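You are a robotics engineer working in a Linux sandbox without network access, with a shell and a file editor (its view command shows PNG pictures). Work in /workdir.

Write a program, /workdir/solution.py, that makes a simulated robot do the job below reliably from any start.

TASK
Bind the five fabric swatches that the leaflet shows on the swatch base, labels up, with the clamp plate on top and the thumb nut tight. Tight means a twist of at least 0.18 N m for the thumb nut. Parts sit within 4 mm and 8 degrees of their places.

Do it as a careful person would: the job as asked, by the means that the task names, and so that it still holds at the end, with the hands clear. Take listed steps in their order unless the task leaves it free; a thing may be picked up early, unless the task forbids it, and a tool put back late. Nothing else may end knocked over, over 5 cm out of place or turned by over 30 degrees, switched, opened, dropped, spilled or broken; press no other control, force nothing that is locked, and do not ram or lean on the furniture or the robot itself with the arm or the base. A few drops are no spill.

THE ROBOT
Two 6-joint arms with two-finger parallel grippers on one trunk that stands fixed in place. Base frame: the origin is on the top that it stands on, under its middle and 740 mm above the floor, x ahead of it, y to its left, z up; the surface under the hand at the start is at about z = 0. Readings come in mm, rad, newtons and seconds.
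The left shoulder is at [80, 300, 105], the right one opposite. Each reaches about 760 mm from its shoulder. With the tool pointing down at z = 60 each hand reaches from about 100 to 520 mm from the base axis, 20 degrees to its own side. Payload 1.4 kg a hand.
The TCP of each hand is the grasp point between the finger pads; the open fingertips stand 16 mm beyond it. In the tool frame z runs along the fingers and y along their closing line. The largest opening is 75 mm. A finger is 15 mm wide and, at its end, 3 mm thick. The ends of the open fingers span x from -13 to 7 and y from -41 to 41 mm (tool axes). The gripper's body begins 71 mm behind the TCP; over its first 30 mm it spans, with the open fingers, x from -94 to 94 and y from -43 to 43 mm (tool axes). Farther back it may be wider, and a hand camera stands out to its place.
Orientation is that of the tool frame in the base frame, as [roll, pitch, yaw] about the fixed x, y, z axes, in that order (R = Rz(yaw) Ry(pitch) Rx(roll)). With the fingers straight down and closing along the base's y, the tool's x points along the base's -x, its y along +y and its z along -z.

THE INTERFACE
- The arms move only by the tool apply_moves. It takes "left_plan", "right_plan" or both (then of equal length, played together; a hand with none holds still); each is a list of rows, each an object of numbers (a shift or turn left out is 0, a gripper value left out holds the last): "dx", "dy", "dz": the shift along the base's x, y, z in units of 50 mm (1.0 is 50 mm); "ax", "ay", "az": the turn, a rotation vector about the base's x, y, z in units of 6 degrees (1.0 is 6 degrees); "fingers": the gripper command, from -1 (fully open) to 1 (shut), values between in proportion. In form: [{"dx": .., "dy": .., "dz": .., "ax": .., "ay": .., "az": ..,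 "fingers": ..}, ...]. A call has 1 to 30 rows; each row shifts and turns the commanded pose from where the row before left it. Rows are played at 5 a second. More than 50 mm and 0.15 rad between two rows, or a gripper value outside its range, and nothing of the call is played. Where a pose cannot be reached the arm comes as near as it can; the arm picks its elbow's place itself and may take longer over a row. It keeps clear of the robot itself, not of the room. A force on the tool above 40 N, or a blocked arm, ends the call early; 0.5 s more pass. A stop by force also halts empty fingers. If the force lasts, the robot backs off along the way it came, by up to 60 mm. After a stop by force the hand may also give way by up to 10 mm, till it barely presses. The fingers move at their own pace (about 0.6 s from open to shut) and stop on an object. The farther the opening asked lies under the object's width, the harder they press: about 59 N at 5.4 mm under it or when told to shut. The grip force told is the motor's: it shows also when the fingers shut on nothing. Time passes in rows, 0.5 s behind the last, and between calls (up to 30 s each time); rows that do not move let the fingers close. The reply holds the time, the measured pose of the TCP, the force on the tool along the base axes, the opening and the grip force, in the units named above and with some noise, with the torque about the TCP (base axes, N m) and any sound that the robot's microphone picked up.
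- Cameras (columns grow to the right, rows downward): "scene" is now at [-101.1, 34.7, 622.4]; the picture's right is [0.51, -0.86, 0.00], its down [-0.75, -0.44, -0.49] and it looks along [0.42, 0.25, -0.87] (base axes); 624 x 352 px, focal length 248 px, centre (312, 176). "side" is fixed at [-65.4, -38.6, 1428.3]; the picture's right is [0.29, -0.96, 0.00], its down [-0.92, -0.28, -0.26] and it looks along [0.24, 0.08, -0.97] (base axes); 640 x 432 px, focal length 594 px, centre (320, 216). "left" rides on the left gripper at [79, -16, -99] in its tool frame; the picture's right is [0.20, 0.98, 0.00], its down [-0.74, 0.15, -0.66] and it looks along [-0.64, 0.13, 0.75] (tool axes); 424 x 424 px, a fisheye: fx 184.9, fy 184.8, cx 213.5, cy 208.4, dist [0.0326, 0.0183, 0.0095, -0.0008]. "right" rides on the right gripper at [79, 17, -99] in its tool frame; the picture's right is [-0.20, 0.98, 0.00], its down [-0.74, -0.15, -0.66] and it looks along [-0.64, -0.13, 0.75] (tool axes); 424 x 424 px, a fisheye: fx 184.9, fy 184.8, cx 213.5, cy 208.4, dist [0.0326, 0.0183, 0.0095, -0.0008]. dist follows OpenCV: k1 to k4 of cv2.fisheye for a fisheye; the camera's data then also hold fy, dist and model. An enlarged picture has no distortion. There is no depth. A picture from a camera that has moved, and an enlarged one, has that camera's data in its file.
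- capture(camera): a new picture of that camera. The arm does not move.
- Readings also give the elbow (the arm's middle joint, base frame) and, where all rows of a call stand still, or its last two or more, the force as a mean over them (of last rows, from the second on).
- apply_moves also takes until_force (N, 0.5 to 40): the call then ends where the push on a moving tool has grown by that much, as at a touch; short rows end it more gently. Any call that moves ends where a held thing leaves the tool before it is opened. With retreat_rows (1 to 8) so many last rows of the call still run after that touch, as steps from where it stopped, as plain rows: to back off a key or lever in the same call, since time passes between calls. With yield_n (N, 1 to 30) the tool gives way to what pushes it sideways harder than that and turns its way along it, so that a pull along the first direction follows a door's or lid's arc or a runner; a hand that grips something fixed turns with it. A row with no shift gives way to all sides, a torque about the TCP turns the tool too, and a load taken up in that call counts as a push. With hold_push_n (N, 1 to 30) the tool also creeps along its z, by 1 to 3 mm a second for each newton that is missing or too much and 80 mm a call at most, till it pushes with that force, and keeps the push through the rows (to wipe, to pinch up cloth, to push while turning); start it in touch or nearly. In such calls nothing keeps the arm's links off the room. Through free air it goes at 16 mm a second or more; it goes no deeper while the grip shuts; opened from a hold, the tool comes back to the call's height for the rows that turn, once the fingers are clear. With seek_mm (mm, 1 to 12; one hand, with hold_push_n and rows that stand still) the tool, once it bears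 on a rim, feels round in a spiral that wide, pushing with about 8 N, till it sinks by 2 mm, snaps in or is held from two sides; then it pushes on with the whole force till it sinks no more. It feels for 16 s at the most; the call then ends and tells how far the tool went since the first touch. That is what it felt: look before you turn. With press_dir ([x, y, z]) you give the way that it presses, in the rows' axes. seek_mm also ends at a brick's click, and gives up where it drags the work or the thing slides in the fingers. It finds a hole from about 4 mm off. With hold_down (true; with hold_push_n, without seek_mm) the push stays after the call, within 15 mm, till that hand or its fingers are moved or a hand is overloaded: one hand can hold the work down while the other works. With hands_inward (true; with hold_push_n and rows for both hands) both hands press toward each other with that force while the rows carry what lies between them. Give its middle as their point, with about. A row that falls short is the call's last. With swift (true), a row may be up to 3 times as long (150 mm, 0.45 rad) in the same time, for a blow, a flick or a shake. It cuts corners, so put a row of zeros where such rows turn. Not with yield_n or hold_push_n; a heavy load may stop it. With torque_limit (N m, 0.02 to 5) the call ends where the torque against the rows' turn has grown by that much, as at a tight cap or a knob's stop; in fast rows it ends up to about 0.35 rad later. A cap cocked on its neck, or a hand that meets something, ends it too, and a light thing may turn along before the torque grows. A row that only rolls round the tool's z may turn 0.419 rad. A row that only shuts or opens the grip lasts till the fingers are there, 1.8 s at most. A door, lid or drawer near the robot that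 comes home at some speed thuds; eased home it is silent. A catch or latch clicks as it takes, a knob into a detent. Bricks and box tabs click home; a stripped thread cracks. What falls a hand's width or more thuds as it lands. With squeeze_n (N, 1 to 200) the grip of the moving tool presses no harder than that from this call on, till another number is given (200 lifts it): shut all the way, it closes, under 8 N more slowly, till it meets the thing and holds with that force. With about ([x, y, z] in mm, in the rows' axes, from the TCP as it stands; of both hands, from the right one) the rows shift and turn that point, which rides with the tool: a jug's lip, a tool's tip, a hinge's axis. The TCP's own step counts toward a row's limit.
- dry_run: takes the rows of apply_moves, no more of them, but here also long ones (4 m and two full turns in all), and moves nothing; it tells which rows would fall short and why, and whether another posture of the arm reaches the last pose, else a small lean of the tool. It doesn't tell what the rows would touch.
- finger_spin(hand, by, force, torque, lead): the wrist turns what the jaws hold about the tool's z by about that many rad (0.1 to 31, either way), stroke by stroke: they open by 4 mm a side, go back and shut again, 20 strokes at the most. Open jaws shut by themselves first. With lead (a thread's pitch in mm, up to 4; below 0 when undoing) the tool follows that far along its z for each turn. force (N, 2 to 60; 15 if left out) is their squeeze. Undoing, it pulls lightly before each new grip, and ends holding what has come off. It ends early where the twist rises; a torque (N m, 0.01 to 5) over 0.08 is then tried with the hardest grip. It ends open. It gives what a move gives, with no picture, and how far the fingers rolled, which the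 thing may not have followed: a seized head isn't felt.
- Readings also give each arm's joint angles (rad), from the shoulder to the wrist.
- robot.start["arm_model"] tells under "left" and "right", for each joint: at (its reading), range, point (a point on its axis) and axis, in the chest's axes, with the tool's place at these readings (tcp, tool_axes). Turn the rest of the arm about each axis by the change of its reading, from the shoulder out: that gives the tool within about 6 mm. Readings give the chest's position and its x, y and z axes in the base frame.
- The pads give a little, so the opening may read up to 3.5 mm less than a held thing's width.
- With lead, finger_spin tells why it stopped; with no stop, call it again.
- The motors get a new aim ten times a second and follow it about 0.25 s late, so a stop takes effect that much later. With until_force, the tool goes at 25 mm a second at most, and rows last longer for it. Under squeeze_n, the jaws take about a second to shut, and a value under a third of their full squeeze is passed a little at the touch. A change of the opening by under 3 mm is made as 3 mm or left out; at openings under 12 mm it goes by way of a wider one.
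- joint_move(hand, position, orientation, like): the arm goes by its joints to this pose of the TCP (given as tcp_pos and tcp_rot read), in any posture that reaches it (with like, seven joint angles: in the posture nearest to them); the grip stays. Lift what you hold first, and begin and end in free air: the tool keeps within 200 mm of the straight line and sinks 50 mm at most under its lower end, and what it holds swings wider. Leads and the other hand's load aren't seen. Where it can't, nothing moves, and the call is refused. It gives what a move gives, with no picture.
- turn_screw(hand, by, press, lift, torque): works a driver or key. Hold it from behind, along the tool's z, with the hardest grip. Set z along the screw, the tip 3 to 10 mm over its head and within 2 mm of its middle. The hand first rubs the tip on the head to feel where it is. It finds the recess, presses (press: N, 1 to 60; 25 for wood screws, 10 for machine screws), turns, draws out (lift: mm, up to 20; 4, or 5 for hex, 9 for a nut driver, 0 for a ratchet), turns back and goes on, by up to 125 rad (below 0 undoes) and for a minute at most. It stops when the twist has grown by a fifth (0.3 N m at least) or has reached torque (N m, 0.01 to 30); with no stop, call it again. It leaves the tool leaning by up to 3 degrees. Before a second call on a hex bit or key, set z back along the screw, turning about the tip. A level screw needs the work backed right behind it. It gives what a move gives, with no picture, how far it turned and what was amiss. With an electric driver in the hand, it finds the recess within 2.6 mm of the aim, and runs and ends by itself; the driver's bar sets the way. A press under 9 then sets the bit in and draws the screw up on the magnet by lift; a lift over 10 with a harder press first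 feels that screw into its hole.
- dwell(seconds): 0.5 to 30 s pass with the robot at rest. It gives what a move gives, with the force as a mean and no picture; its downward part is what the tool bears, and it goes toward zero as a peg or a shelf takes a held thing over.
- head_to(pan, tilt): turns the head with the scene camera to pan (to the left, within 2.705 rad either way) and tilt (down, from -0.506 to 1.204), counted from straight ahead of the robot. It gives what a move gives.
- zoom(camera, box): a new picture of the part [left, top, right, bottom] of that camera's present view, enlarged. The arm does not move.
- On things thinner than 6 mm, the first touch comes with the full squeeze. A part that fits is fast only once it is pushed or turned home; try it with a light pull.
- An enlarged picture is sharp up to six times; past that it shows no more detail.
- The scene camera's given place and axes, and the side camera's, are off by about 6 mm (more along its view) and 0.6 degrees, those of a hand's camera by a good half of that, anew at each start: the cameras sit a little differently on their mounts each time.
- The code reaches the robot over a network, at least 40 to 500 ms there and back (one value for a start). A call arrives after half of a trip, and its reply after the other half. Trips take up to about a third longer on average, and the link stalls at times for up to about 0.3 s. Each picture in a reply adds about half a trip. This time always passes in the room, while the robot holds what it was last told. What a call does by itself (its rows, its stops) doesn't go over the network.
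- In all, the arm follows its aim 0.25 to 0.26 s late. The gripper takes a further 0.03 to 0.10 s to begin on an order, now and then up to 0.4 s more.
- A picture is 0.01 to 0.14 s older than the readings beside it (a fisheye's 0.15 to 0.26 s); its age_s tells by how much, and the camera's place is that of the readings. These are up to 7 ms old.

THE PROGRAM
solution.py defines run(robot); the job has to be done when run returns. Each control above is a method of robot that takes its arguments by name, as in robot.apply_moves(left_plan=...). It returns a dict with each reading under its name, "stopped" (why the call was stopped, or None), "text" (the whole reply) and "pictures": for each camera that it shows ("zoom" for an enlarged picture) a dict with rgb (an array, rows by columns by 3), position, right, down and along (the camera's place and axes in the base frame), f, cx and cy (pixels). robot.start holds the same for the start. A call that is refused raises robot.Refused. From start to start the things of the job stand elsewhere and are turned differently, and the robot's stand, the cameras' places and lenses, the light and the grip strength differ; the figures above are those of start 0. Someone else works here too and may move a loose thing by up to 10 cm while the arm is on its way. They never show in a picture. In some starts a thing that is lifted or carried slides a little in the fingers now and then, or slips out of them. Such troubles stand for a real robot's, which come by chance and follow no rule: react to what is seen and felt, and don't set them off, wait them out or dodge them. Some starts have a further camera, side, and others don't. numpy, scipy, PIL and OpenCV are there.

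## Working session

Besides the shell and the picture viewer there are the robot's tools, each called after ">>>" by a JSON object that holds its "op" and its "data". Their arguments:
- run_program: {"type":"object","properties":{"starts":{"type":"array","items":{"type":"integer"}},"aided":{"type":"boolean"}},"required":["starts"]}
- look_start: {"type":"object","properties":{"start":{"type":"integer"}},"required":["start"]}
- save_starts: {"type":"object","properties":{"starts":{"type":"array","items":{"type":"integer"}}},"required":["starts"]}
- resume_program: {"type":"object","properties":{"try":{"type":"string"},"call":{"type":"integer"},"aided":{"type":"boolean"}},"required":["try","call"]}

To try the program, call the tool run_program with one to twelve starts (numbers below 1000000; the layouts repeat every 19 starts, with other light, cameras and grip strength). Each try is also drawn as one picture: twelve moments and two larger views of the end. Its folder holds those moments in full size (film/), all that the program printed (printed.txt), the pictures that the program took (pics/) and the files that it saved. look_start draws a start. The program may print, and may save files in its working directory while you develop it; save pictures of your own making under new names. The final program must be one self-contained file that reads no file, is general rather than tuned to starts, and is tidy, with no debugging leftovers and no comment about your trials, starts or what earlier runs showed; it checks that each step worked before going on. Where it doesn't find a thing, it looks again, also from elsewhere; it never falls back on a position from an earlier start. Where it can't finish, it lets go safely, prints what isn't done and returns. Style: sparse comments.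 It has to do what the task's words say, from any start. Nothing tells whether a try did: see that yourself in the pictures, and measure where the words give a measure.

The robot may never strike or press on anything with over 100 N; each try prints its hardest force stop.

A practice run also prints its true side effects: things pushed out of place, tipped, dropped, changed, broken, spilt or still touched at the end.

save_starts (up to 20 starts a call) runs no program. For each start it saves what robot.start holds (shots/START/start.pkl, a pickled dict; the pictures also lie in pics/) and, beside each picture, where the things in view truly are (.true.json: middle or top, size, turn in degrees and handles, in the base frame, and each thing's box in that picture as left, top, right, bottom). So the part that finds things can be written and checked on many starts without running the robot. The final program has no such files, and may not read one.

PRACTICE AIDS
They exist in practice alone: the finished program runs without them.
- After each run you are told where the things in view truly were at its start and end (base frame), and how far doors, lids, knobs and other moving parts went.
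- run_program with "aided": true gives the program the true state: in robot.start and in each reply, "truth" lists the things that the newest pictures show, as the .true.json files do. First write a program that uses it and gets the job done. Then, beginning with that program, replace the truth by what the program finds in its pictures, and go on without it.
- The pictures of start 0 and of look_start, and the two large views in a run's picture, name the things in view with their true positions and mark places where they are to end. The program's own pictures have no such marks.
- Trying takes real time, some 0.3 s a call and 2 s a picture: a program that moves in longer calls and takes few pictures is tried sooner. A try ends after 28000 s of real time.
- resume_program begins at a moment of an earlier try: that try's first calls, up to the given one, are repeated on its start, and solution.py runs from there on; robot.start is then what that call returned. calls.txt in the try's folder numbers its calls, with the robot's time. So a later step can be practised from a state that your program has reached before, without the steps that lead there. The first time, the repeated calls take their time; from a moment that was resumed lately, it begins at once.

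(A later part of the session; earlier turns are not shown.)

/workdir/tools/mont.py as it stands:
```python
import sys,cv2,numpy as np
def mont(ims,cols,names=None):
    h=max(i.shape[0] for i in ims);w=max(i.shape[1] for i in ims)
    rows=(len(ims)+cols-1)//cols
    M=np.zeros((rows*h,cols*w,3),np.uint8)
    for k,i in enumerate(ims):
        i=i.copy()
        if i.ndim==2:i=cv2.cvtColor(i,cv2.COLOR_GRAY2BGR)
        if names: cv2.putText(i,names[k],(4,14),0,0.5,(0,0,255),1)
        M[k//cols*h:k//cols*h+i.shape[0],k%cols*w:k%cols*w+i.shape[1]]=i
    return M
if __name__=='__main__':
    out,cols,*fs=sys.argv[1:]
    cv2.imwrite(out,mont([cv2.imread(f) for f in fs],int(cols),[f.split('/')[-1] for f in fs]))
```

```bash
cd /workdir; ls runs/037_start65/pics | tail -12; ls runs/037_start65/film; cat exp/dev.py; cat exp/p1.py; cat src/a_geometry.py
```

```text
372_left.json
372_left.png
374_zoom.json
374_zoom.png
403_zoom.json
403_zoom.png
407_left.json
407_left.png
409_zoom.json
409_zoom.png
423_left.json
423_left.png
00_0s.png
01_19s.png
02_39s.png
03_65s.png
04_90s.png
05_116s.png
06_141s.png
07_179s.png
08_224s.png
09_277s.png
10_325s.png
11_395s.png
import sys,pickle,glob,time,os
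sys.path[:0]=['/workdir/tools']
from mont import mont
_src=''.join(open(f).read() for f in sorted(glob.glob('/workdir/src/[a-y]_*.py')))
open('/workdir/tmp/built.py','w').write(_src)
exec(compile(_src,'/workdir/tmp/built.py','exec'))
np.set_printoptions(precision=2,suppress=True,linewidth=170)
NAMES={'swatch base':'base','clamp plate':'plate','thumb nut':'nut','pink catalogue':'pink book','brown catalogue':'brown book'}
def short(n): return NAMES.get(n,'far' if 'catalogue' in n else n.split()[0])
def truth_pose(t):
    th=THINGS[short(t['name'])];T=flat(t['centre'][0],t['centre'][1],math.radians(t['yaw']-90))
    return T@pose(-th.middle*(1,1,0))
def rundir(s): return glob.glob(f'/workdir/runs/00[78]_start{s}')[0]
def mkview(l):
    r=l['read'];return View(l['cam'],l['pic'],{h:np.delete(np.array(r[h+'_joint angles']),2) for h in SIDE},{h:r[h+'_width'] for h in SIDE})
def load(s):
    L=pickle.load(open((rundir(s) if isinstance(s,int) else s)+'/log.pkl','rb'))
    for l in L: l['view']=mkview(l)
    return L
def draw(W,view,names=None,k=1.5,solids=False):
    im=cv2.resize(view.rgb[:,:,::-1],None,fx=k,fy=k,interpolation=cv2.INTER_CUBIC);eye=W.eye(view)
    if solids:
        u,v=np.meshgrid(np.arange(0,im.shape[1],2),np.arange(0,im.shape[0],2));d=(np.dstack([u,v]).reshape(-1,2)/k-view.centre)/view.focal
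        if view.fisheye is None: D=np.c_[d,np.ones(len(d))]
        else:
            r=norm(d)+1e-9;t=r.copy()
            for _ in range(8): t=r/np.polyval([*view.fisheye[::-1],1],t*t)
            D=np.c_[d/r[:,None]*np.sin(t)[:,None],np.cos(t)]
        m=hidden(W.robot_solids(view)+FOOT_PLATES,eye[:3,3],apply(eye,D*2000)).reshape(u.shape).astype(np.uint8)
        cs,_=cv2.findContours(m,cv2.RETR_LIST,cv2.CHAIN_APPROX_NONE);cv2.drawContours(im,[c*2 for c in cs],-1,(255,255,0),1)
    os_=W.outlines(view,names or list(W.holder),W.x)
    for o,(px,n) in zip(os_,W.traces(os_,W.x)):
        e=view.edge_offsets(px,n,o.signs,2.5)
        for p,ee in zip(px,e): cv2.circle(im,tuple(((p+.5)*k-.5).round().astype(int)),1,(0,255,0) if abs(ee)<1.6 else (0,0,255),-1)
    return im
def snap(run,call):
    import zlib
    S=pickle.load(open(sorted(glob.glob('/workdir/runs/*'+run+'*'))[-1]+'/snap.pkl','rb'));w,aim,_,d,_=pickle.loads(zlib.decompress(S[call]));W=World();W.__dict__.update(w);return W
from dev import *
def layout(i):
    T=pickle.load(open(f'/workdir/tmp/layout{i}.pkl','rb'));T=list(T.values()) if isinstance(T,dict) else T
    W=World();W.q={h:PARK.copy() for h in SIDE};W.width={h:75 for h in SIDE}
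    for t in T:
        n=short(t['name'])
        if n in THINGS: W.put(n,truth_pose(t))
        if n=='leaflet': W.leaflet=flat(*t['centre'][:2],math.radians(t['yaw']+90))@pose((-96,0,0))
    return W
def gs(G): return 'x%d y%d t%d'%(G[0,3],(heading(G@pose(R=DOWN))/DEG),round(math.asin(G[2,0])/DEG))
def sim(W,verbose=False):
    P=Planner(W,lambda h,q:True);out=[];carries=0
    def travel(h,T):
        o=[x for x in SIDE if x!=h][0]
        if abs(W.q[o]-PARK).max()>.1: P.route(o,PARK);W.q[o]=PARK.copy()
        q=W.joints(h,T);r=P.route(h,q);W.q[h]=q
        if len(r)>2: out.append('~'*(len(r)-2))
    def carry(name,h,G,spot):
        travel(h,shifted(W.pose(name)@G,(0,0,HOVER)));W.put(name,inv(G),h);W.width[h]=56
        out.append('%s:%s(%s)'%(name[:2],h[0],gs(G)))
        if spot is None:
            _,seat=P.binding_quality(name,h,G);travel(h,W.pose('base')@shifted(seat@G,aside(name,h,seat@G)+(0,0,7)));W.put(name,pose((0,0,level(name))),'base');W.q[h]=W.joints(h,W.pose('base')@shifted(seat@G,(0,0,100)))
        else:
            travel(h,shifted(spot@G,(0,0,HOVER)));W.put(name,spot);out.append('>(%d,%d,%d)'%(*spot[:2,3],heading(spot)/DEG))
        W.width[h]=75
    try:
      for it in range(30):
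        todo=[n for n in ORDER+['nut'] if n not in W.stack()]
        if not todo: break
        if not P.workable(W.pose('base'),395):
            h,G,goal,bl,sw=P.shift()
            if bl: carry(*P.carry(bl[0],[sw]));carries+=1;continue
            travel(h,shifted(W.pose('base')@G,(0,0,62)));d=goal[:2,3]-W.pose('base')[:2,3];out.append('BASE:%s(%s) %d %d %d'%(h[0],gs(G),*d,wrap(heading(goal)-heading(W.pose('base')))/DEG));W.put('base',goal);W.q[h]=W.joints(h,shifted(goal@G,(0,0,62)));continue
        carry(*P.carry(todo[0]));carries+=1
    except Failed as e: out.append('FAILED %s'%e)
    return carries,out
if __name__=='__main__':
  for i in eval(sys.argv[1]):
    t=time.time();c,out=sim(layout(i));print(i,c,'%.0fs'%(time.time()-t),' '.join(out),flush=True)
"""Binds five swatches on the swatch base, lays the clamp plate on top and tightens the thumb nut.

Lengths are in mm. Every part has its frame on its underside, at the hole for the threaded post,
with x toward the label, so that all frames line up in the finished stack.
"""
import contextlib
import itertools
import math
import re

import cv2
import numpy as np
from scipy.ndimage import binary_fill_holes
from scipy.optimize import linprog
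from scipy.spatial import ConvexHull
from scipy.spatial.transform import Rotation

SIDE = {"left": 1, "right": -1}
DEG = math.pi / 180


class Failed(Exception):
    """A step did not work."""


class FellShort(Failed):
    """The arm could not reach a pose."""


# ---------------------------------------------------------------- geometry

def rot(v):
    angle = math.sqrt(v[0] * v[0] + v[1] * v[1] + v[2] * v[2])
    if angle < 1e-12:
        return np.eye(3)
    k = np.array([[0, -v[2], v[1]], [v[2], 0, -v[0]], [-v[1], v[0], 0]]) / angle
    return np.eye(3) + math.sin(angle) * k + (1 - math.cos(angle)) * k @ k


def rotvec(R):
    return Rotation.from_matrix(R[:3, :3]).as_rotvec()


def pose(p=(0, 0, 0), R=None):
    T = np.eye(4)
    T[:3, 3] = p
    if R is not None:
        T[:3, :3] = R
    return T


def flat(x, y, yaw, z=0.0):
    return pose((x, y, z), rot((0, 0, yaw)))


def twist(v):
    return pose(v[:3], rot(v[3:6]))


def inv(T):
    return pose(-T[:3, :3].T @ T[:3, 3], T[:3, :3].T)


def apply(T, points):
    """Moves points by one pose, or by each of many."""
    moved = np.asarray(points, float) @ np.swapaxes(T[..., :3, :3], -1, -2)
    return moved + (T[:3, 3] if T.ndim == 2 else T[..., None, :3, 3])


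def shifted(T, d):
    return pose(d) @ T


def between(A, B, t):
    return pose(A[:3, 3] + t * (B[:3, 3] - A[:3, 3]), rot(t * rotvec(B[:3, :3] @ A[:3, :3].T)) @ A[:3, :3])


def heading(T):
    return math.atan2(T[1, 0], T[0, 0])


def slope(T):
    return math.acos(min(1.0, abs(T[2, 2])))


def wrap(angle):
    return (angle + math.pi) % (2 * math.pi) - math.pi


def norm(v):
    return np.linalg.norm(v, axis=-1)


def hull(points):
    """A convex solid as the rows (normal, offset) of its faces."""
    return np.unique(ConvexHull(np.array(points, float)).equations.round(6), axis=0)


def corners(lo, hi):
    return np.array(list(itertools.product(*zip(lo, hi))), float)


def box(lo, hi):
    return hull(corners(lo, hi))


def prism(x, y, radius, z0, z1):
    turn = np.arange(8) * math.pi / 4
    return hull([(x + 1.08 * radius * math.cos(a), y + 1.08 * radius * math.sin(a), z) for a in turn for z in (z0, z1)])


class Shape:
    """A convex part of the robot or of a thing, as a solid and as points spread over it."""

    def __init__(self, points, step=25):
        points = np.array(points, float)
        spots = np.vstack([np.linspace(a, b, int(norm(b - a) / step) + 2) for a, b in itertools.combinations(points, 2)])
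        self.solid = hull(points)
        spots = np.vstack([points, spots[distance(self.solid, spots) > -1]])
        _, kept = np.unique((spots / step).round(), axis=0, return_index=True)
        self.skin = spots[np.union1d(kept, np.arange(len(points)))]


def placed(solid, T):
    return solid @ inv(T)


def distance(solid, points):
    return (points @ solid[:, :3].T + solid[:, 3]).max(-1)


def roof(solid, points):
    """The height of a solid's top over each point; 0 where it is not there."""
    up = solid[solid[:, 2] > 0.05]
    z = (-(points[:, :2] @ up[:, :2].T + up[:, 3]) / up[:, 2]).min(1)
    return np.where(distance(solid, np.column_stack([points[:, :2], z])) < 0.1, z, 0)


def hidden(solids, eye, points, margin=0.0):
    """Which of the points have a solid between them and the eye."""
    out = np.zeros(len(points), bool)
    rays = points - eye
    for solid in solids:
        start = solid[:, :3] @ eye + solid[:, 3] - margin
        rate = rays @ solid[:, :3].T
        t = -start / np.where(abs(rate) < 1e-9, 1e-9, rate)
        enter = np.where(rate < 0, t, 0).max(1)
        leave = np.where(rate >= 0, t, 1 - (1.5 * margin + 0.5) / norm(rays)[:, None]).min(1)
        out |= enter < leave
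    return out


# ---------------------------------------------------------------- the arm

DOWN = np.diag([-1.0, 1.0, -1.0])
Q_MIN = np.array([-2.583, -1.536, 0.035, -1.536, 0.035, -2.059])
Q_MAX = np.array([3.019, 2.059, 3.054, 1.536, 3.107, 2.059])
Q_ZERO = np.array([0, 0, 1, 1, 1, 0]) * math.pi / 2
LINKS = [(0, 0, 0), (20, 0, 0), (0, 0, 264), (245, 0, 60), (0, 0, -74), (0, 0, 0)]
JOINT_AXES = (2, 1, 1, 1, 0, 2)
TOOL = pose((-44, 0, -166.3), DOWN)
PADS = (0, 0, 11.0)
OPEN = 75.0
BACKLASH = np.array([0.15, 0, 0, 0.05, 0.12, 0.05]) * DEG


def shoulder(hand):
    return np.array([60.0, 300.0 * SIDE[hand], 105.0])


def frames(hand, q):
    """The six link frames and the tool frame, for one set of joint angles or many."""
    s = SIDE[hand]
    angles = (np.asarray(q) - Q_ZERO) * (-s, 1, 1, 1, s, s)
    T, out = pose(shoulder(hand)), []
    for k, (link, axis) in enumerate(zip(LINKS, JOINT_AXES)):
        step = np.tile(pose(link), angles.shape[:-1] + (1, 1))
        i, j = (axis + 1) % 3, (axis + 2) % 3
        step[..., i, i] = step[..., j, j] = np.cos(angles[..., k])
        step[..., j, i] = np.sin(angles[..., k])
        step[..., i, j] = -step[..., j, i]
        T = T @ step
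        out.append(T)
    return out + [T @ TOOL]


def forward(hand, q):
    return frames(hand, q)[-1]


def inverse(hand, T):
    """Joint angles for one tool pose or many, whatever the joints' limits; nan beyond the arm's length."""
    s, R = SIDE[hand], T[..., :3, :3] @ DOWN
    wrist = T[..., :3, 3] - R @ TOOL[:3, 3] - shoulder(hand)
    azimuth = np.arctan2(wrist[..., 1], wrist[..., 0])
    cos, sin = np.cos(azimuth)[..., None], np.sin(azimuth)[..., None]
    ahead, across = cos * R[..., 0, :] + sin * R[..., 1, :], cos * R[..., 1, :] - sin * R[..., 0, :]
    pitch, roll = np.arctan2(ahead[..., 2], R[..., 2, 2]), np.arctan2(across[..., 0], across[..., 1])
    lean = -np.arcsin(np.clip(across[..., 2], -1, 1))
    x, z = norm(wrist[..., :2]) - 20 + 74 * np.sin(pitch), wrist[..., 2] + 74 * np.cos(pitch)
    a, b, d = 264, math.hypot(245, 60), np.hypot(x, z)
    d = np.where((a - b + 1 < d) & (d < a + b - 0.01), d, np.nan)
    q1 = np.arctan2(x, z) - np.arccos((a * a + d * d - b * b) / (2 * a * d))
    q2 = math.pi - np.arccos((a * a + b * b - d * d) / (2 * a * b)) + math.atan2(60, 245)
    return np.stack([-s * azimuth, q1, q2, pitch + math.pi - q1 - q2, math.pi / 2 + s * lean, s * roll], -1)


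def trail(links, motors):
    """The links' angles after their motors have moved: they follow only once the backlash is taken up."""
    return np.clip(links, motors - BACKLASH, motors + BACKLASH)


def slack(q):
    """How far the joints are from their ends and the elbow from being stretched."""
    return np.nan_to_num(np.minimum(np.minimum(q - Q_MIN, Q_MAX - q).min(-1), (q[..., 2] - 0.55) / 3), nan=-1)


def hand_pose(p, yaw, tilt=0.0):
    """Fingers down, the camera behind them as seen along yaw; tilt swings the fingers forward."""
    return pose(p, rot((0, 0, yaw)) @ rot((0, -tilt, 0)) @ DOWN)


def lens(hand):
    s = SIDE[hand]
    axes = [[0.2029 * s, -0.7385, -0.643], [0.9792, 0.1531 * s, 0.1331 * s], [0.0, -0.6567, 0.7542]]
    return pose((79.1, -16.75 * s, -98.7), Rotation.from_matrix(axes).as_matrix())


LENS = {hand: lens(hand) for hand in SIDE}
FINGER_CUTS = [(17, -6, 5.5, 3.4), (6, -15, 6, 5.4), (-14, -28, 7, 9.5), (-40, -54, 10, 20), (-55, -97, 12, 27), (-76, -97, 12, 22)]
FINGERS = {s: [Shape([(x, s * y, z) for z, x0, x1, thick in pair for x in (x0, x1) for y in (0, thick)], step)
               for pair, step in zip(zip(FINGER_CUTS, FINGER_CUTS[1:]), (6, 12, 18, 25, 25))] for s in (1, -1)}
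TIPS = np.vstack([FINGERS[s][0].skin + (0, 18 * s, 0) for s in FINGERS])
PALM = [Shape(corners((-96, -50, -104), (0, 50, -68))), Shape(corners((-80, -34, -210), (-8, 34, -100)))]
CAMERA_STALK = Shape(np.vstack([corners((62, -38, -132), (100, 38, -84)), corners((-20, -15, -150), (0, 15, -115))]))
LINK_SHAPES = [Shape(corners(*ends), 45) for ends in (((-42, -48, -50), (58, 48, 38)), ((-42, -50, -30), (42, 50, 305)),
                                                      ((-42, -45, -25), (280, 45, 100)), ((-38, -42, -110), (75, 42, 35)))]
FOOT_PLATES = [box((22, 300 * s - 102, 0), (98, 300 * s + 102, 5)) for s in (1, -1)]
PEDESTALS = [prism(60, 300 * s, 42, 0, 62) for s in (1, -1)]
MAST = [prism(0, 0, 56, 0, 32), hull(np.vstack([corners((-28, -28, 0), (28, 28, 0)), corners((-150, -28, 400), (-90, 28, 400))]))]
```

View /workdir/runs/037_start65/film.png

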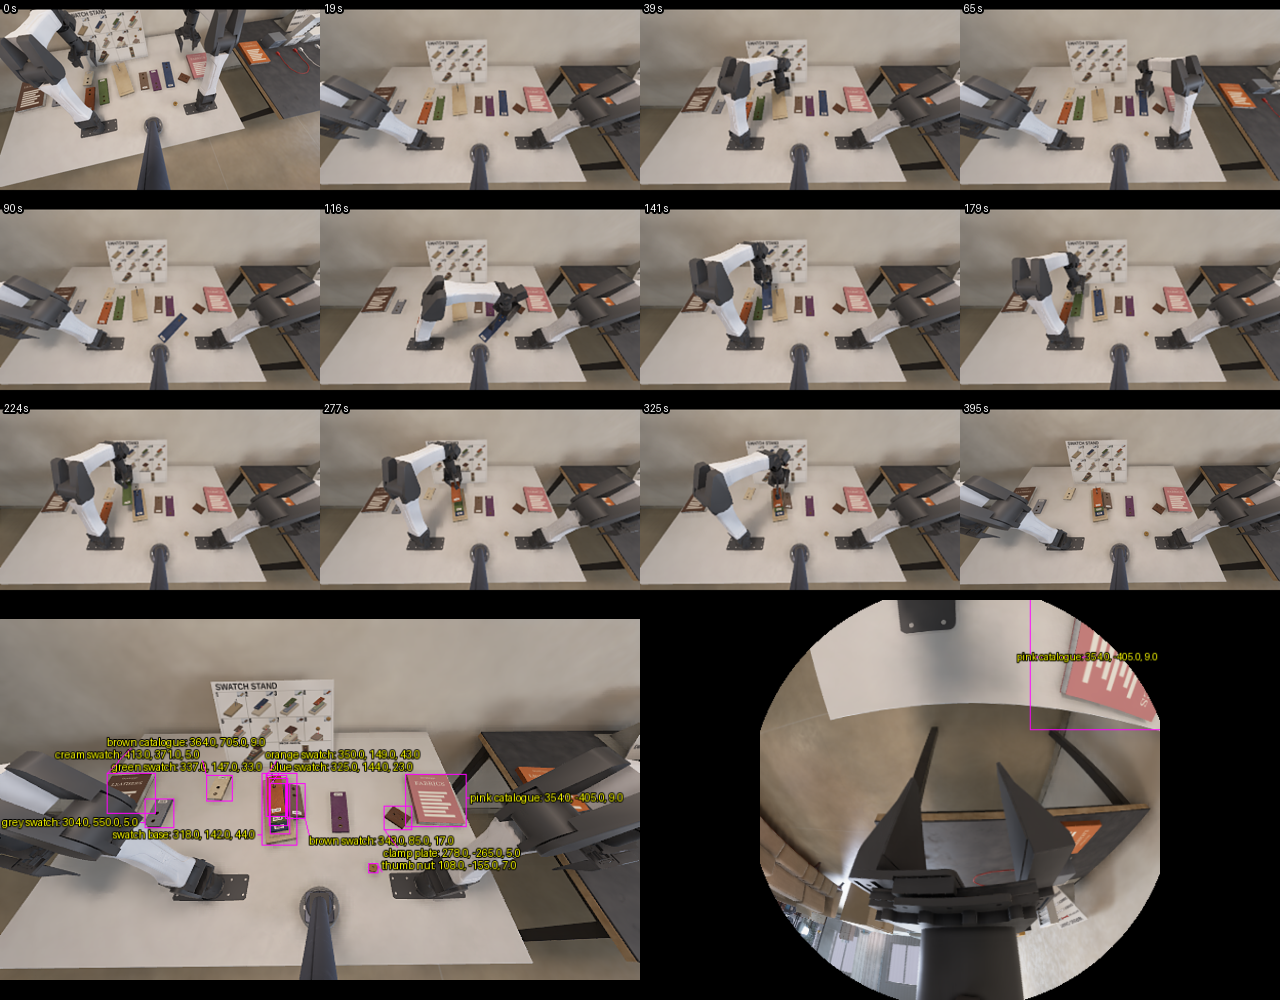

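```bash
cd /workdir; python3 -c "
import cv2
im=cv2.imread('runs/037_start65/pics/423_left.png');cv2.imwrite('tmp/a.png',cv2.resize(im,None,fx=2,fy=2,interpolation=cv2.INTER_CUBIC))"; cat exp/hook.py; cat tools/bd.sh; cat tmp/ed.py | head -20; cat tools/sub.py
```

```text
# ==== dev hooks
import pickle,time,os,base64,zlib,traceback
np.set_printoptions(precision=2,suppress=True,linewidth=190)
LOG=[];EV=[];ST={'calls':0,'depth':0,'job':None}
def draw(W,view,names):
    im=view.rgb[:,:,::-1].copy();os_=W.outlines(view,[n for n in names if n in W.known() or n in SIDE],W.x)
    for o,(px,n) in zip(os_,W.traces(os_,W.x)):
        e=view.edge_offsets(px,n,o.signs,2.5)
        for p,ee in zip(px,e): cv2.circle(im,tuple(p.round().astype(int)),1,(0,255,0) if abs(ee)<1.6 else (0,0,255),-1)
    return im
def say(*a):
    j=ST['job'];EV.append('%4d %6.1f %s%s'%(ST['calls'],j.body.reply['time_s'] if j else 0,' '*ST['depth'],' '.join(str(x) for x in a)))
def P3(T): return '(%.1f,%.1f,%.1f|%.1f)'%(*T[:3,3],heading(T)/DEG)
def fmt(a): return P3(a) if isinstance(a,np.ndarray) and a.shape==(4,4) else '..' if isinstance(a,np.ndarray) and a.size>6 or isinstance(a,list) and a and not isinstance(a[0],(str,int,float)) else '%.2f'%a if isinstance(a,float) else str(a)
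def trace(cls,name,after=None,before=True):
    f=getattr(cls,name)
    def g(self,*a,**k):
        if before: say(name,*map(fmt,a))
        ST['depth']+=1
        try: r=f(self,*a,**k)
        except Failed as e:
            if not getattr(e,'said',0): say('FAIL',e);e.said=1
            raise
        finally: ST['depth']-=1
        if after: after(self,r,*a,**k)
        return r
    setattr(cls,name,g)
for n in 'search take put_down shift_base sight lower recover start_nut lose'.split():
    if hasattr(Job,n): trace(Job,n)
def rel(W,n):
    T=inv(W.pose('base'))@W.pose(n);return '%s %s'%(T[:3,3],rotvec(T)/DEG)
trace(Job,'peck',lambda s,r,n,h,*a:say('peck',a[0],n,a[1][:2],'%.1f'%(a[2]/DEG if len(a)>2 else 0),'at',r[0][:2],'sunk %.1f'%r[1],'now',rel(s.world,n),'Fz',s.body.reply[h+'_contact_force'][2]),False)
trace(Body,'steer',lambda s,r,*a:say('steer left',r,'trim',s.trim,'F',s.reply[a[0]+'_contact_force']) if norm(r)>2.5 else None,False)
trace(Job,'centre',lambda s,r,*a:say('centre',r[:2]),False)
trace(Job,'thread_second',lambda s,r,n,h:say('second',r,rel(s.world,n)),False)
trace(Job,'turn',lambda s,r,h,G,a,b,*x,**k:say('turn %.0f %.0f'%(a/DEG,r/DEG),'Tz',s.body.reply[h+'_torque'][2],'w',s.world.width[h],'z %.1f'%s.offset('nut')[2]) if b<a else None,False)
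_note=Body.note
def note(s,r):
    _note(s,r)
    for l in r.get('text','').split('\n'):
        if any(w in l for w in('sound','heard','thud','crack','click','short','reach','near')) and ST['job']: say('SOUND',l[:200])
Body.note=note
trace(Job,'approach',lambda s,r,n,h,G,*a:say('round',(inv(s.world.pose(n)@G)@s.world.tool(h))[:3,3],'F',s.body.reply[h+'_contact_force'],'trim',s.body.trim),False)
trace(Body,'fingers',lambda s,r,h,w,**k:say('fingers',w,'->',r,s.reply[h+'_finger_force']) if w<1 else None,False)
trace(Planner,'route',lambda s,r,h,g:say('route',h,len(r),s.world.tool(h,np.array(r))[:,:3,3].round().tolist()) if len(r)>2 else None,False)
trace(Body,'play',lambda s,r,*a,**k:say('STOP',r) if r else None,False)
def keep(W,views,names,tag):
    for v in views: LOG.append(('%d %s'%(ST['calls'],tag),v.camera,None,cv2.imencode('.jpg',draw(W,v,names),[1,88])[1]))
def _study(s,r,views): say('study',views[0].camera,' '.join(n[:3] if ' ' not in n else n[0]+'B' for n in r),'| lost',*[n for n in THINGS if n not in s.world.holder],*['propped %s %s slope %.0f'%(n,P3(s.world.pose(n)),slope(s.world.pose(n))/DEG) for n in s.world.known() if s.world.propped(n)]);keep(s.world,views,THINGS,'study')
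trace(Job,'study',_study,False)
_fit=World.fit
def fit(self,views,names,needed=()):
    if views[0].camera in SIDE and RAW and (needed or RAW>1): RAWS.append((ST['calls'],{k:v for k,v in views[0].__dict__.items() if k not in('smooth','tensor')},list(names),list(needed),zlib.compress(pickle.dumps(self.__dict__))))
    ST['fit']=(views,names);r=_fit(self,views,names,needed);ST['verdict']=r
    if len(names)>8 and any(not r[n] and self.holder.get(n)!='base' for n in r): say('doubt',[n for n in r if not r[n]])
    return r
World.fit=fit;RAW=1;RAWS=[]
def _inspect(s,r,h,names,pts):
    W=s.world;say('inspect',names,r if r else ST['verdict'],*([rel(W,names[1])] if len(names)>1 else []));keep(W,*ST['fit'],'insp '+names[-1]+('' if r else ' BAD'))
trace(Job,'inspect',_inspect,False)
class Counting:
    def __init__(s,r): s.r=r;s.start=r.start;s.Refused=r.Refused
    def __getattr__(s,n):
        f=getattr(s.r,n)
        def g(**k): ST['calls']+=1;return f(**k)
        return g
def snapshot(j): return pickle.dumps(({k:v for k,v in j.world.__dict__.items()},j.body.aim,{c:{k:(v if k!='rgb' else np.zeros(v.shape,np.uint8)) for k,v in p.items()} for c,p in j.body.whole.items()},{k:v for k,v in j.__dict__.items() if k not in('world','body','planner','troubles')},ST['calls']))
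SNAP={}
_step=Job.step
def step(self): SNAP[ST['calls']]=zlib.compress(snapshot(self));say('== step');return _step(self)
Job.step=step
RESUME=None
def run(robot):
    t0=time.time();j=Job(Counting(robot));ST['job']=j
    if RESUME:
        w,j.body.aim,j.body.whole,d,ST['calls']=pickle.loads(zlib.decompress(base64.b64decode(RESUME)));j.world.__dict__.update(w);j.__dict__.update(d);Job.prepare=lambda s:None
    try: (EXPERIMENT(j) if 'EXPERIMENT' in globals() else j.work())
    except SystemExit: pass
    except Exception: say(traceback.format_exc());print(traceback.format_exc()[-200:])
    finally:
        open('events.txt','w').write('\n'.join(EV)+'\n');pickle.dump(LOG,open('log.pkl','wb'));pickle.dump(SNAP,open('snap.pkl','wb'))
        if RAWS: pickle.dump(RAWS,open('raw.pkl','wb'))
        print('END',len(j.world.stack()),'calls',ST['calls'],'pecks',sum(' peck 0' in e for e in EV),sum(' peck 1' in e for e in EV),'real %.0f'%(time.time()-t0))
_reaches=Body.reaches
def reaches(s,h,q):
    r=_reaches(s,h,q);ST['dry']=ST.get('dry',0)+1
    if EV and 'dry ' in EV[-1][:20]: EV[-1]+='+' if r else '-'
    else: say('dry','+' if r else '-')
    return r
Body.reaches=reaches
_print=print;_seen={}
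def print(*a):
    t=' '.join(map(str,a));_seen[t]=_seen.get(t,0)+1
    if _seen[t]<3: _print(t)
#!/bin/sh
# bd.sh [exp name|-] [run dir prefix] [call]
cd /workdir; cat src/[a-y]_*.py exp/hook.py > solution.py
if [ -n "$1" ] && [ "$1" != "-" ]; then cat exp/$1.py >> solution.py; fi
if [ -n "$2" ]; then python3 -c "
import pickle,glob,base64
S=pickle.load(open(sorted(glob.glob('runs/*$2*'))[-1]+'/snap.pkl','rb'));print('RESUME=%r'%base64.b64encode(S[$3]))" >> solution.py; fi
python3 -m py_compile solution.py
import sys;sys.path.insert(0,'/workdir/tools')
from sub import *
sub('a',"PALM = [","TIPS = np.vstack([FINGERS[s][0].skin + (0, 18 * s, 0) for s in FINGERS])\nPALM = [")
between('f',"def grip(x","def handles(",'''def grip(x, yaw, tilt, floor, lean=0):
    """The tool's pose in a thing's frame, with the pads about at x and the fingertips just over that height."""
    T = hand_pose((0, 0, 0), yaw, tilt * DEG) @ pose(R=rot((lean * DEG, 0, 0)))
    pads = apply(T, PADS)
    return shifted(T, (x - pads[0], -pads[1], floor - apply(T, TIPS)[:, 2].min()))


def grips(name, floor):
    """All ways to hold a part, what each costs, and which of them can set it on the posts."""
    if name == "nut":
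        slants = [(tilt, 0) for tilt in (0, 18, -18, 33, -33)] + list(itertools.product((-14, -33), (12, -12)))
        ways = [(0, yaw, *slant) for yaw in np.arange(0, 360, 20) * DEG for slant in slants]
    else:
        end = THINGS[name].hi[0]
        places = [15] + ([-5, 35] if name == "plate" else [-5, *np.linspace(45, end - 20, int(end / 45))])
        ways = [(x, yaw, tilt, 0) for x in places for yaw in (0, math.pi) for tilt in (0, 12, -12, 24, -24, 35, -35)]
    poses = np.array([grip(x, yaw, tilt, floor, lean) for x, yaw, tilt, lean in ways])
def sub(f,a,b):
    f=f if '/' in f else [g for g in __import__('glob').glob('/workdir/src/%s_*.py'%f)][0]
    s=open(f).read(); assert s.count(a)==1,(f,s.count(a),a); open(f,'w').write(s.replace(a,b))
def between(f,a,b,new):
    f=[g for g in __import__('glob').glob('/workdir/src/%s_*.py'%f)][0]
    s=open(f).read(); assert s.count(a)==1,(f,s.count(a),a); i=s.index(a); j=s.index(b,i+1) if b else len(s); open(f,'w').write(s[:i]+new+s[j:])
```

View /workdir/tmp/a.png

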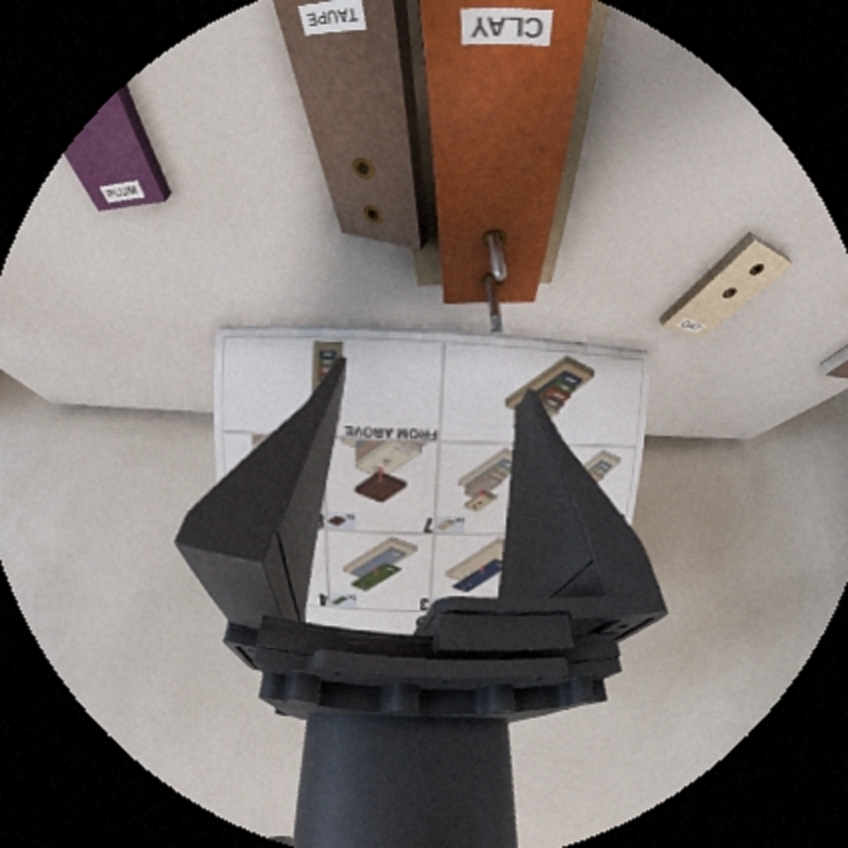

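```bash
cd /workdir; for f in runs/*/events.txt; do n=$(grep -c " lose " $f); if [ $n -gt 0 ]; then echo "$(dirname $f | cut -c6-): $(grep -E ' lose ' $f | awk '{printf "%s@%s ", $4,$1}') | $(grep -o 'propped [a-z]* [^ ]* slope [0-9]*' $f | awk '!s[$2]++{printf "%s/%s ", $2,$5}')"; fi; done
```

```text
029_start53: nut@433  | 
029_start58: brown@326  | 
029_start61: brown@182  | 
037_start65: blue@101 brown@383  | brown/29 
037_start69: brown@395  | 
037_start71: blue@179  | 
037_start73: plate@539  | 
```

```bash
cd /workdir; grep -l "left the tool" runs/*/printed.txt runs/*/events.txt | sort -u | head -40; for s in 64 66 69 71 73; do echo == $s; grep -B6 -A12 "STOP.*left the tool" runs/037_start$s/events.txt | cut -c1-170 | head -32; done
```

```text
runs/009_start1/printed.txt
runs/016_start23/events.txt
runs/016_start23/printed.txt
runs/018_start22/events.txt
runs/029_start53/events.txt
runs/029_start53/printed.txt
runs/029_start58/events.txt
runs/029_start58/printed.txt
runs/029_start61/events.txt
runs/029_start61/printed.txt
runs/034_start55/events.txt
runs/034_start55/printed.txt
runs/037_start64/events.txt
runs/037_start64/printed.txt
runs/037_start65/events.txt
runs/037_start65/printed.txt
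runs/037_start66/events.txt
runs/037_start66/printed.txt
runs/037_start69/events.txt
runs/037_start69/printed.txt
runs/037_start71/events.txt
runs/037_start71/printed.txt
runs/037_start73/events.txt
runs/037_start73/printed.txt
== 64
 361  556.6  study right bas gre ora cre pla nut | lost brown book
 363  559.0  inspect ['base', 'nut'] True [24.68 13.9  95.7 ] [ 0.18 -1.22 -0.51]
 378  577.2 peck 0 nut [0. 4.] 0.0 at [0.02 4.98] sunk 0.7 now [ 0.44  5.34 86.29] [-0.08 -0.22 -0.32] Fz 11.6
 384  584.9 peck 0 nut [0. 0.] 0.0 at [-0.24 -0.51] sunk 1.1 now [-0.35 -0.55 85.93] [-0.11 -0.18  0.23] Fz 9.8
 403  607.1 peck 0 nut [0.5  0.75] 0.0 at [0.88 1.23] sunk 3.7 now [ 0.72  0.71 83.31] [-0.01 -0.31 -0.04] Fz 8.7
 403  607.1 start_nut right
 404  611.6   STOP stopped in row 17 (right hand): the held thing left the tool; the commanded pose is now the measured one
 404  611.6   FAIL stopped in row 17 (right hand): the held thing left the tool; the commanded pose is now the measured one
 404  611.6 recover
 407  616.4 == step
 408  617.9 route right 3 [[307.0, 20.0, 122.0], [307.0, 13.0, 132.0], [298.0, 10.0, 135.0]]
 410  623.1 inspect ['base', 'nut'] True [-0.1  -0.16 84.74] [-0.   -0.03 -0.  ]
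 417  632.6 fingers 0 -> 24.6 52.5
 419  647.6 turn 120 -120 Tz 0.1 w 24.6 z 84.7
 420  649.1 == step
 423  658.2 inspect ['base', 'nut'] True [-0.13  0.01 83.99] [-0.01 -0.04 -0.  ]
 427  663.8 fingers 0 -> 24.6 53.4
 429  678.9 turn 120 -120 Tz 0.06 w 24.6 z 84.0
 430  680.4 == step
== 66
 591  569.5 sight nut right
 593  575.1  study right bas bro cre pla nut | lost pink book
 595  577.1  inspect ['base', 'nut'] True [23.58  6.3  98.02] [-0.03 -0.19  0.11]
 606  587.9 peck 0 nut [0. 4.] 0.0 at [0.55 3.92] sunk 1.0 now [ 0.53  3.93 86.01] [ 0.   -0.13  0.06] Fz 10.3
 614  596.7 peck 0 nut [0. 0.] 0.0 at [-0.21 -0.5 ] sunk 4.9 now [-0.3  -0.57 82.11] [-0.05  0.22  0.11] Fz 14.9
 614  596.7 start_nut right
 615  603.1   STOP stopped in row 28 (right hand): the held thing left the tool; the commanded pose is now the measured one
 615  603.1   FAIL stopped in row 28 (right hand): the held thing left the tool; the commanded pose is now the measured one
 615  603.1 recover
 618  607.2 == step
 621  611.0 inspect ['base', 'nut'] True [-0.28 -0.18 84.39] [-0.01 -0.05 -0.  ]
 628  618.6 fingers 0 -> 24.8 53.9
 630  631.2 turn 116 -124 Tz 0.07 w 24.5 z 84.4
 631  633.2 == step
 634  642.1 inspect ['base', 'nut'] True [-0.19 -0.01 83.56] [-0.04 -0.04  0.  ]
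 638  646.0 fingers 0 -> 24.5 53.2
 640  658.6 turn 116 -124 Tz 0.1 w 24.2 z 83.6
 641  660.2 == step
 644  669.0 inspect ['base', 'nut'] True [ 0.07  0.09 83.2 ] [-0.04 -0.01 -0.  ]
== 69
 382  358.7 take brown left (17.3,-0.0,17.8|-0.0)
 383  361.3   route left 4 [[388.0, 146.0, 115.0], [362.0, 127.0, 119.0], [352.0, 85.0, 104.0], [312.0, 24.0, 73.0]]
 385  364.4   study left bas blu gre ora pur bro | lost brown book
 387  366.5   inspect ['brown'] True
 392  371.1  round [ 0.47  0.21 -0.63] F [0.2, 2.1, 4.8] trim [ 1.56 -1.82 -0.21]
 393  372.8  fingers 0 -> 55.1 59.1
 394  374.7  STOP stopped in row 8 (left hand): the held thing left the tool; the commanded pose is now the measured one
 394  374.7  FAIL stopped in row 8 (left hand): the held thing left the tool; the commanded pose is now the measured one
 394  374.7 recover
 395  375.9  lose brown
 397  378.6 == step
 397  378.6 search
 399  381.2  study left bas blu pur bro | lost brown book
 399  381.2 == step
 400  381.2 dry ++++
 403  381.2 take brown left (19.5,-0.0,17.8|-0.0)
 406  386.1   study left bas blu ora pur bro | lost brown book
 408  388.1   inspect ['brown'] True
 413  392.7  round [ 0.14  0.31 -0.67] F [-0.5, -0.1, 5.5] trim [ 1.89 -1.41 -1.24]
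== 71
 168  116.8   dry +
 170  118.8   inspect ['blue'] True
 175  123.2  round [-0.11 -0.03 -0.77] F [1.1, 0.9, 4.8] trim [-3.04 -1.52 -1.59]
 176  124.9  fingers 0 -> 55.1 54.0
 177  127.1 sight blue left
 177  127.1  route left 4 [[45.0, -120.0, 66.0], [313.0, 91.0, 119.0], [337.0, 163.0, 118.0], [378.0, 164.0, 121.0]]
 178  130.7  STOP stopped in row 6 (left hand): the held thing left the tool; the commanded pose is now the measured one
 178  130.7  FAIL stopped in row 6 (left hand): the held thing left the tool; the commanded pose is now the measured one
 178  130.7 recover
 179  131.9  lose blue
 180  133.3 == step
 180  133.3 search
 182  135.9  study left pur pla blu | lost brown book
 182  135.9 == step
 183  135.9 dry +++++++-+++++++++++++++++++++++++++++++++++++++++++++++++++++++++++++++
 253  135.9 take blue left (19.5,-0.0,17.8|-0.0)
 256  146.8   study left blu nut | lost brown book
 257  146.8   dry +
 259  148.9   inspect ['blue'] True
== 73
 526  682.2 take plate right (19.5,-0.0,17.8|-0.0)
 527  684.4   route right 3 [[395.0, -171.0, 119.0], [505.0, -258.0, 111.0], [580.0, -390.0, 73.0]]
 529  688.1   study right pla | lost pink book
 531  690.4   inspect ['plate'] True
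 536  696.2  round [-0.21  0.44 -0.8 ] F [-0.9, -0.6, 2.3] trim [ 3.58  5.02 -2.98]
 537  698.0  fingers 0 -> 54.8 52.5
 538  700.5  STOP stopped in row 7 (right hand): the held thing left the tool; the commanded pose is now the measured one
 538  700.5  FAIL stopped in row 7 (right hand): the held thing left the tool; the commanded pose is now the measured one
 538  700.5 recover
 539  701.8  lose plate
 541  705.1 == step
 541  705.1 search
 543  707.0  study right pla | lost pink book
 543  707.0 == step
 544  707.0 dry ++
 545  707.0 take plate right (41.3,-0.0,17.1|-0.0)
 548  712.5   study right pla | lost pink book
 550  714.9   inspect ['plate'] True
 555  720.6  round [-0.16 -0.64 -0.4 ] F [-0.5, -0.2, 4.4] trim [ 0.53  1.1  -1.87]
--
 655  826.2  route right 4 [[328.0, -482.0, 66.0], [387.0, -297.0, 115.0], [386.0, -182.0, 123.0], [387.0, -176.0, 120.0]]
 657  831.3  study right bas ora bro cre pla nut | lost pink book
 659  833.5  inspect ['base', 'nut'] True [21.88 12.61 97.79] [ 0.08 -0.67 -0.33]
 674  850.3 peck 0 nut [0. 4.] 0.0 at [0.08 4.  ] sunk 1.2 now [-0.54  3.53 85.79] [ 0.48 -0.06 -0.12] Fz 10.0
 681  858.9 peck 0 nut [0. 0.] 0.0 at [0.54 0.05] sunk 2.5 now [ 1.15  0.51 84.49] [0.2  0.27 0.34] Fz 14.7
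 681  858.9 start_nut right
 682  863.1   STOP stopped in row 16 (right hand): the held thing left the tool; the commanded pose is now the measured one
 682  863.1   FAIL stopped in row 16 (right hand): the held thing left the tool; the commanded pose is now the measured one
 682  863.1 recover
 685  867.7 == step
 686  869.1 route right 3 [[431.0, -179.0, 123.0], [412.0, -205.0, 146.0], [414.0, -180.0, 135.0]]
 688  874.4 inspect ['base', 'nut'] True [ 0.03  0.05 84.43] [-0.02 -0.03 -0.  ]
```

```bash
cd /workdir; sed -n '/ 42[0-9] /,$p' runs/029_start53/events.txt | head -40 | cut -c1-170; ls runs/029_start53/pics | tail -30
```

```text
 421  572.2    doubt ['nut']
 421  572.2   study left pur | lost brown book
 422  572.2   inspect ['nut'] True
 424  574.4   inspect ['nut'] True
 429  578.9  round [-0.3  -0.15  0.14] F [1.0, 0.7, 2.5] trim [-1.86  0.31  1.39]
 430  580.3  fingers 0 -> 24.7 58.7
 431  581.1   SOUND left hand out of reach, approached as far as the arm can: row 1 (row 1: the arm would meet the robot's body; short by 6.0 mm and 0.0 rad)
 431  581.1   FAIL the arm falls short
 431  581.1 put_down nut left (102.3,51.7,0.0|-39.7)
 432  583.7  STOP stopped in row 9 (left hand): the held thing left the tool; the commanded pose is now the measured one
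 432  583.7  FAIL stopped in row 9 (left hand): the held thing left the tool; the commanded pose is now the measured one
 432  583.7 recover
 433  584.9  lose nut
 435  587.5 == step
 435  587.5 search
 437  590.1  study left bas nut | lost brown book
 437  590.1 == step
 437  590.1 take nut left (0.0,0.0,18.0|140.0)
 440  596.4    doubt ['nut']
 440  596.4   study left bas pur cre | lost brown book
 441  596.4   inspect ['nut'] {'nut': False}
 441  596.4   FAIL the nut part is not where it was
 441  596.4 recover
 442  598.5 == step
 442  598.5 search
 444  601.1  study left bas pur nut | lost brown book
 444  601.1 == step
 444  601.1 take nut left (0.0,0.0,18.0|180.0)
 447  606.9    doubt ['nut']
 447  606.9   study left  | lost brown book
 448  606.9   inspect ['nut'] {'nut': False}
 448  606.9   FAIL the nut part is not where it was
 448  606.9 recover
 450  609.9 == step
 450  609.9 search
 452  612.5  study left nut | lost brown book
 452  612.5 == step
 452  612.5 take nut left (0.0,0.0,18.0|140.0)
 455  618.5   study left bas pur cre nut | lost brown book
 457  620.5   inspect ['nut'] {'nut': False}
594_left.json
594_left.png
600_left.json
600_left.png
605_left.json
605_left.png
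610_left.json
610_left.png
615_left.json
615_left.png
620_left.json
620_left.png
626_left.json
626_left.png
631_left.json
631_left.png
636_left.json
636_left.png
641_left.json
641_left.png
646_left.json
646_left.png
651_left.json
651_left.png
653_zoom.json
653_zoom.png
654_left.json
654_left.png
660_left.json
660_left.png
```

```bash
cd /workdir; ls runs/029_start53/pics/*zoom.png | tail -14; python3 - <<'E'
import cv2,glob,numpy as np
fs=sorted(glob.glob('runs/029_start53/pics/*zoom.png'))[-8:]
ims=[cv2.resize(cv2.imread(f),(300,300)) for f in fs]
cv2.imwrite('tmp/a.png',np.vstack([np.hstack(ims[:4]),np.hstack(ims[4:])]))
E
```

```text
runs/029_start53/pics/379_zoom.png
runs/029_start53/pics/385_zoom.png
runs/029_start53/pics/411_zoom.png
runs/029_start53/pics/423_zoom.png
runs/029_start53/pics/455_zoom.png
runs/029_start53/pics/461_zoom.png
runs/029_start53/pics/469_zoom.png
runs/029_start53/pics/471_zoom.png
runs/029_start53/pics/488_zoom.png
runs/029_start53/pics/496_zoom.png
runs/029_start53/pics/505_zoom.png
runs/029_start53/pics/536_zoom.png
runs/029_start53/pics/552_zoom.png
runs/029_start53/pics/653_zoom.png
```

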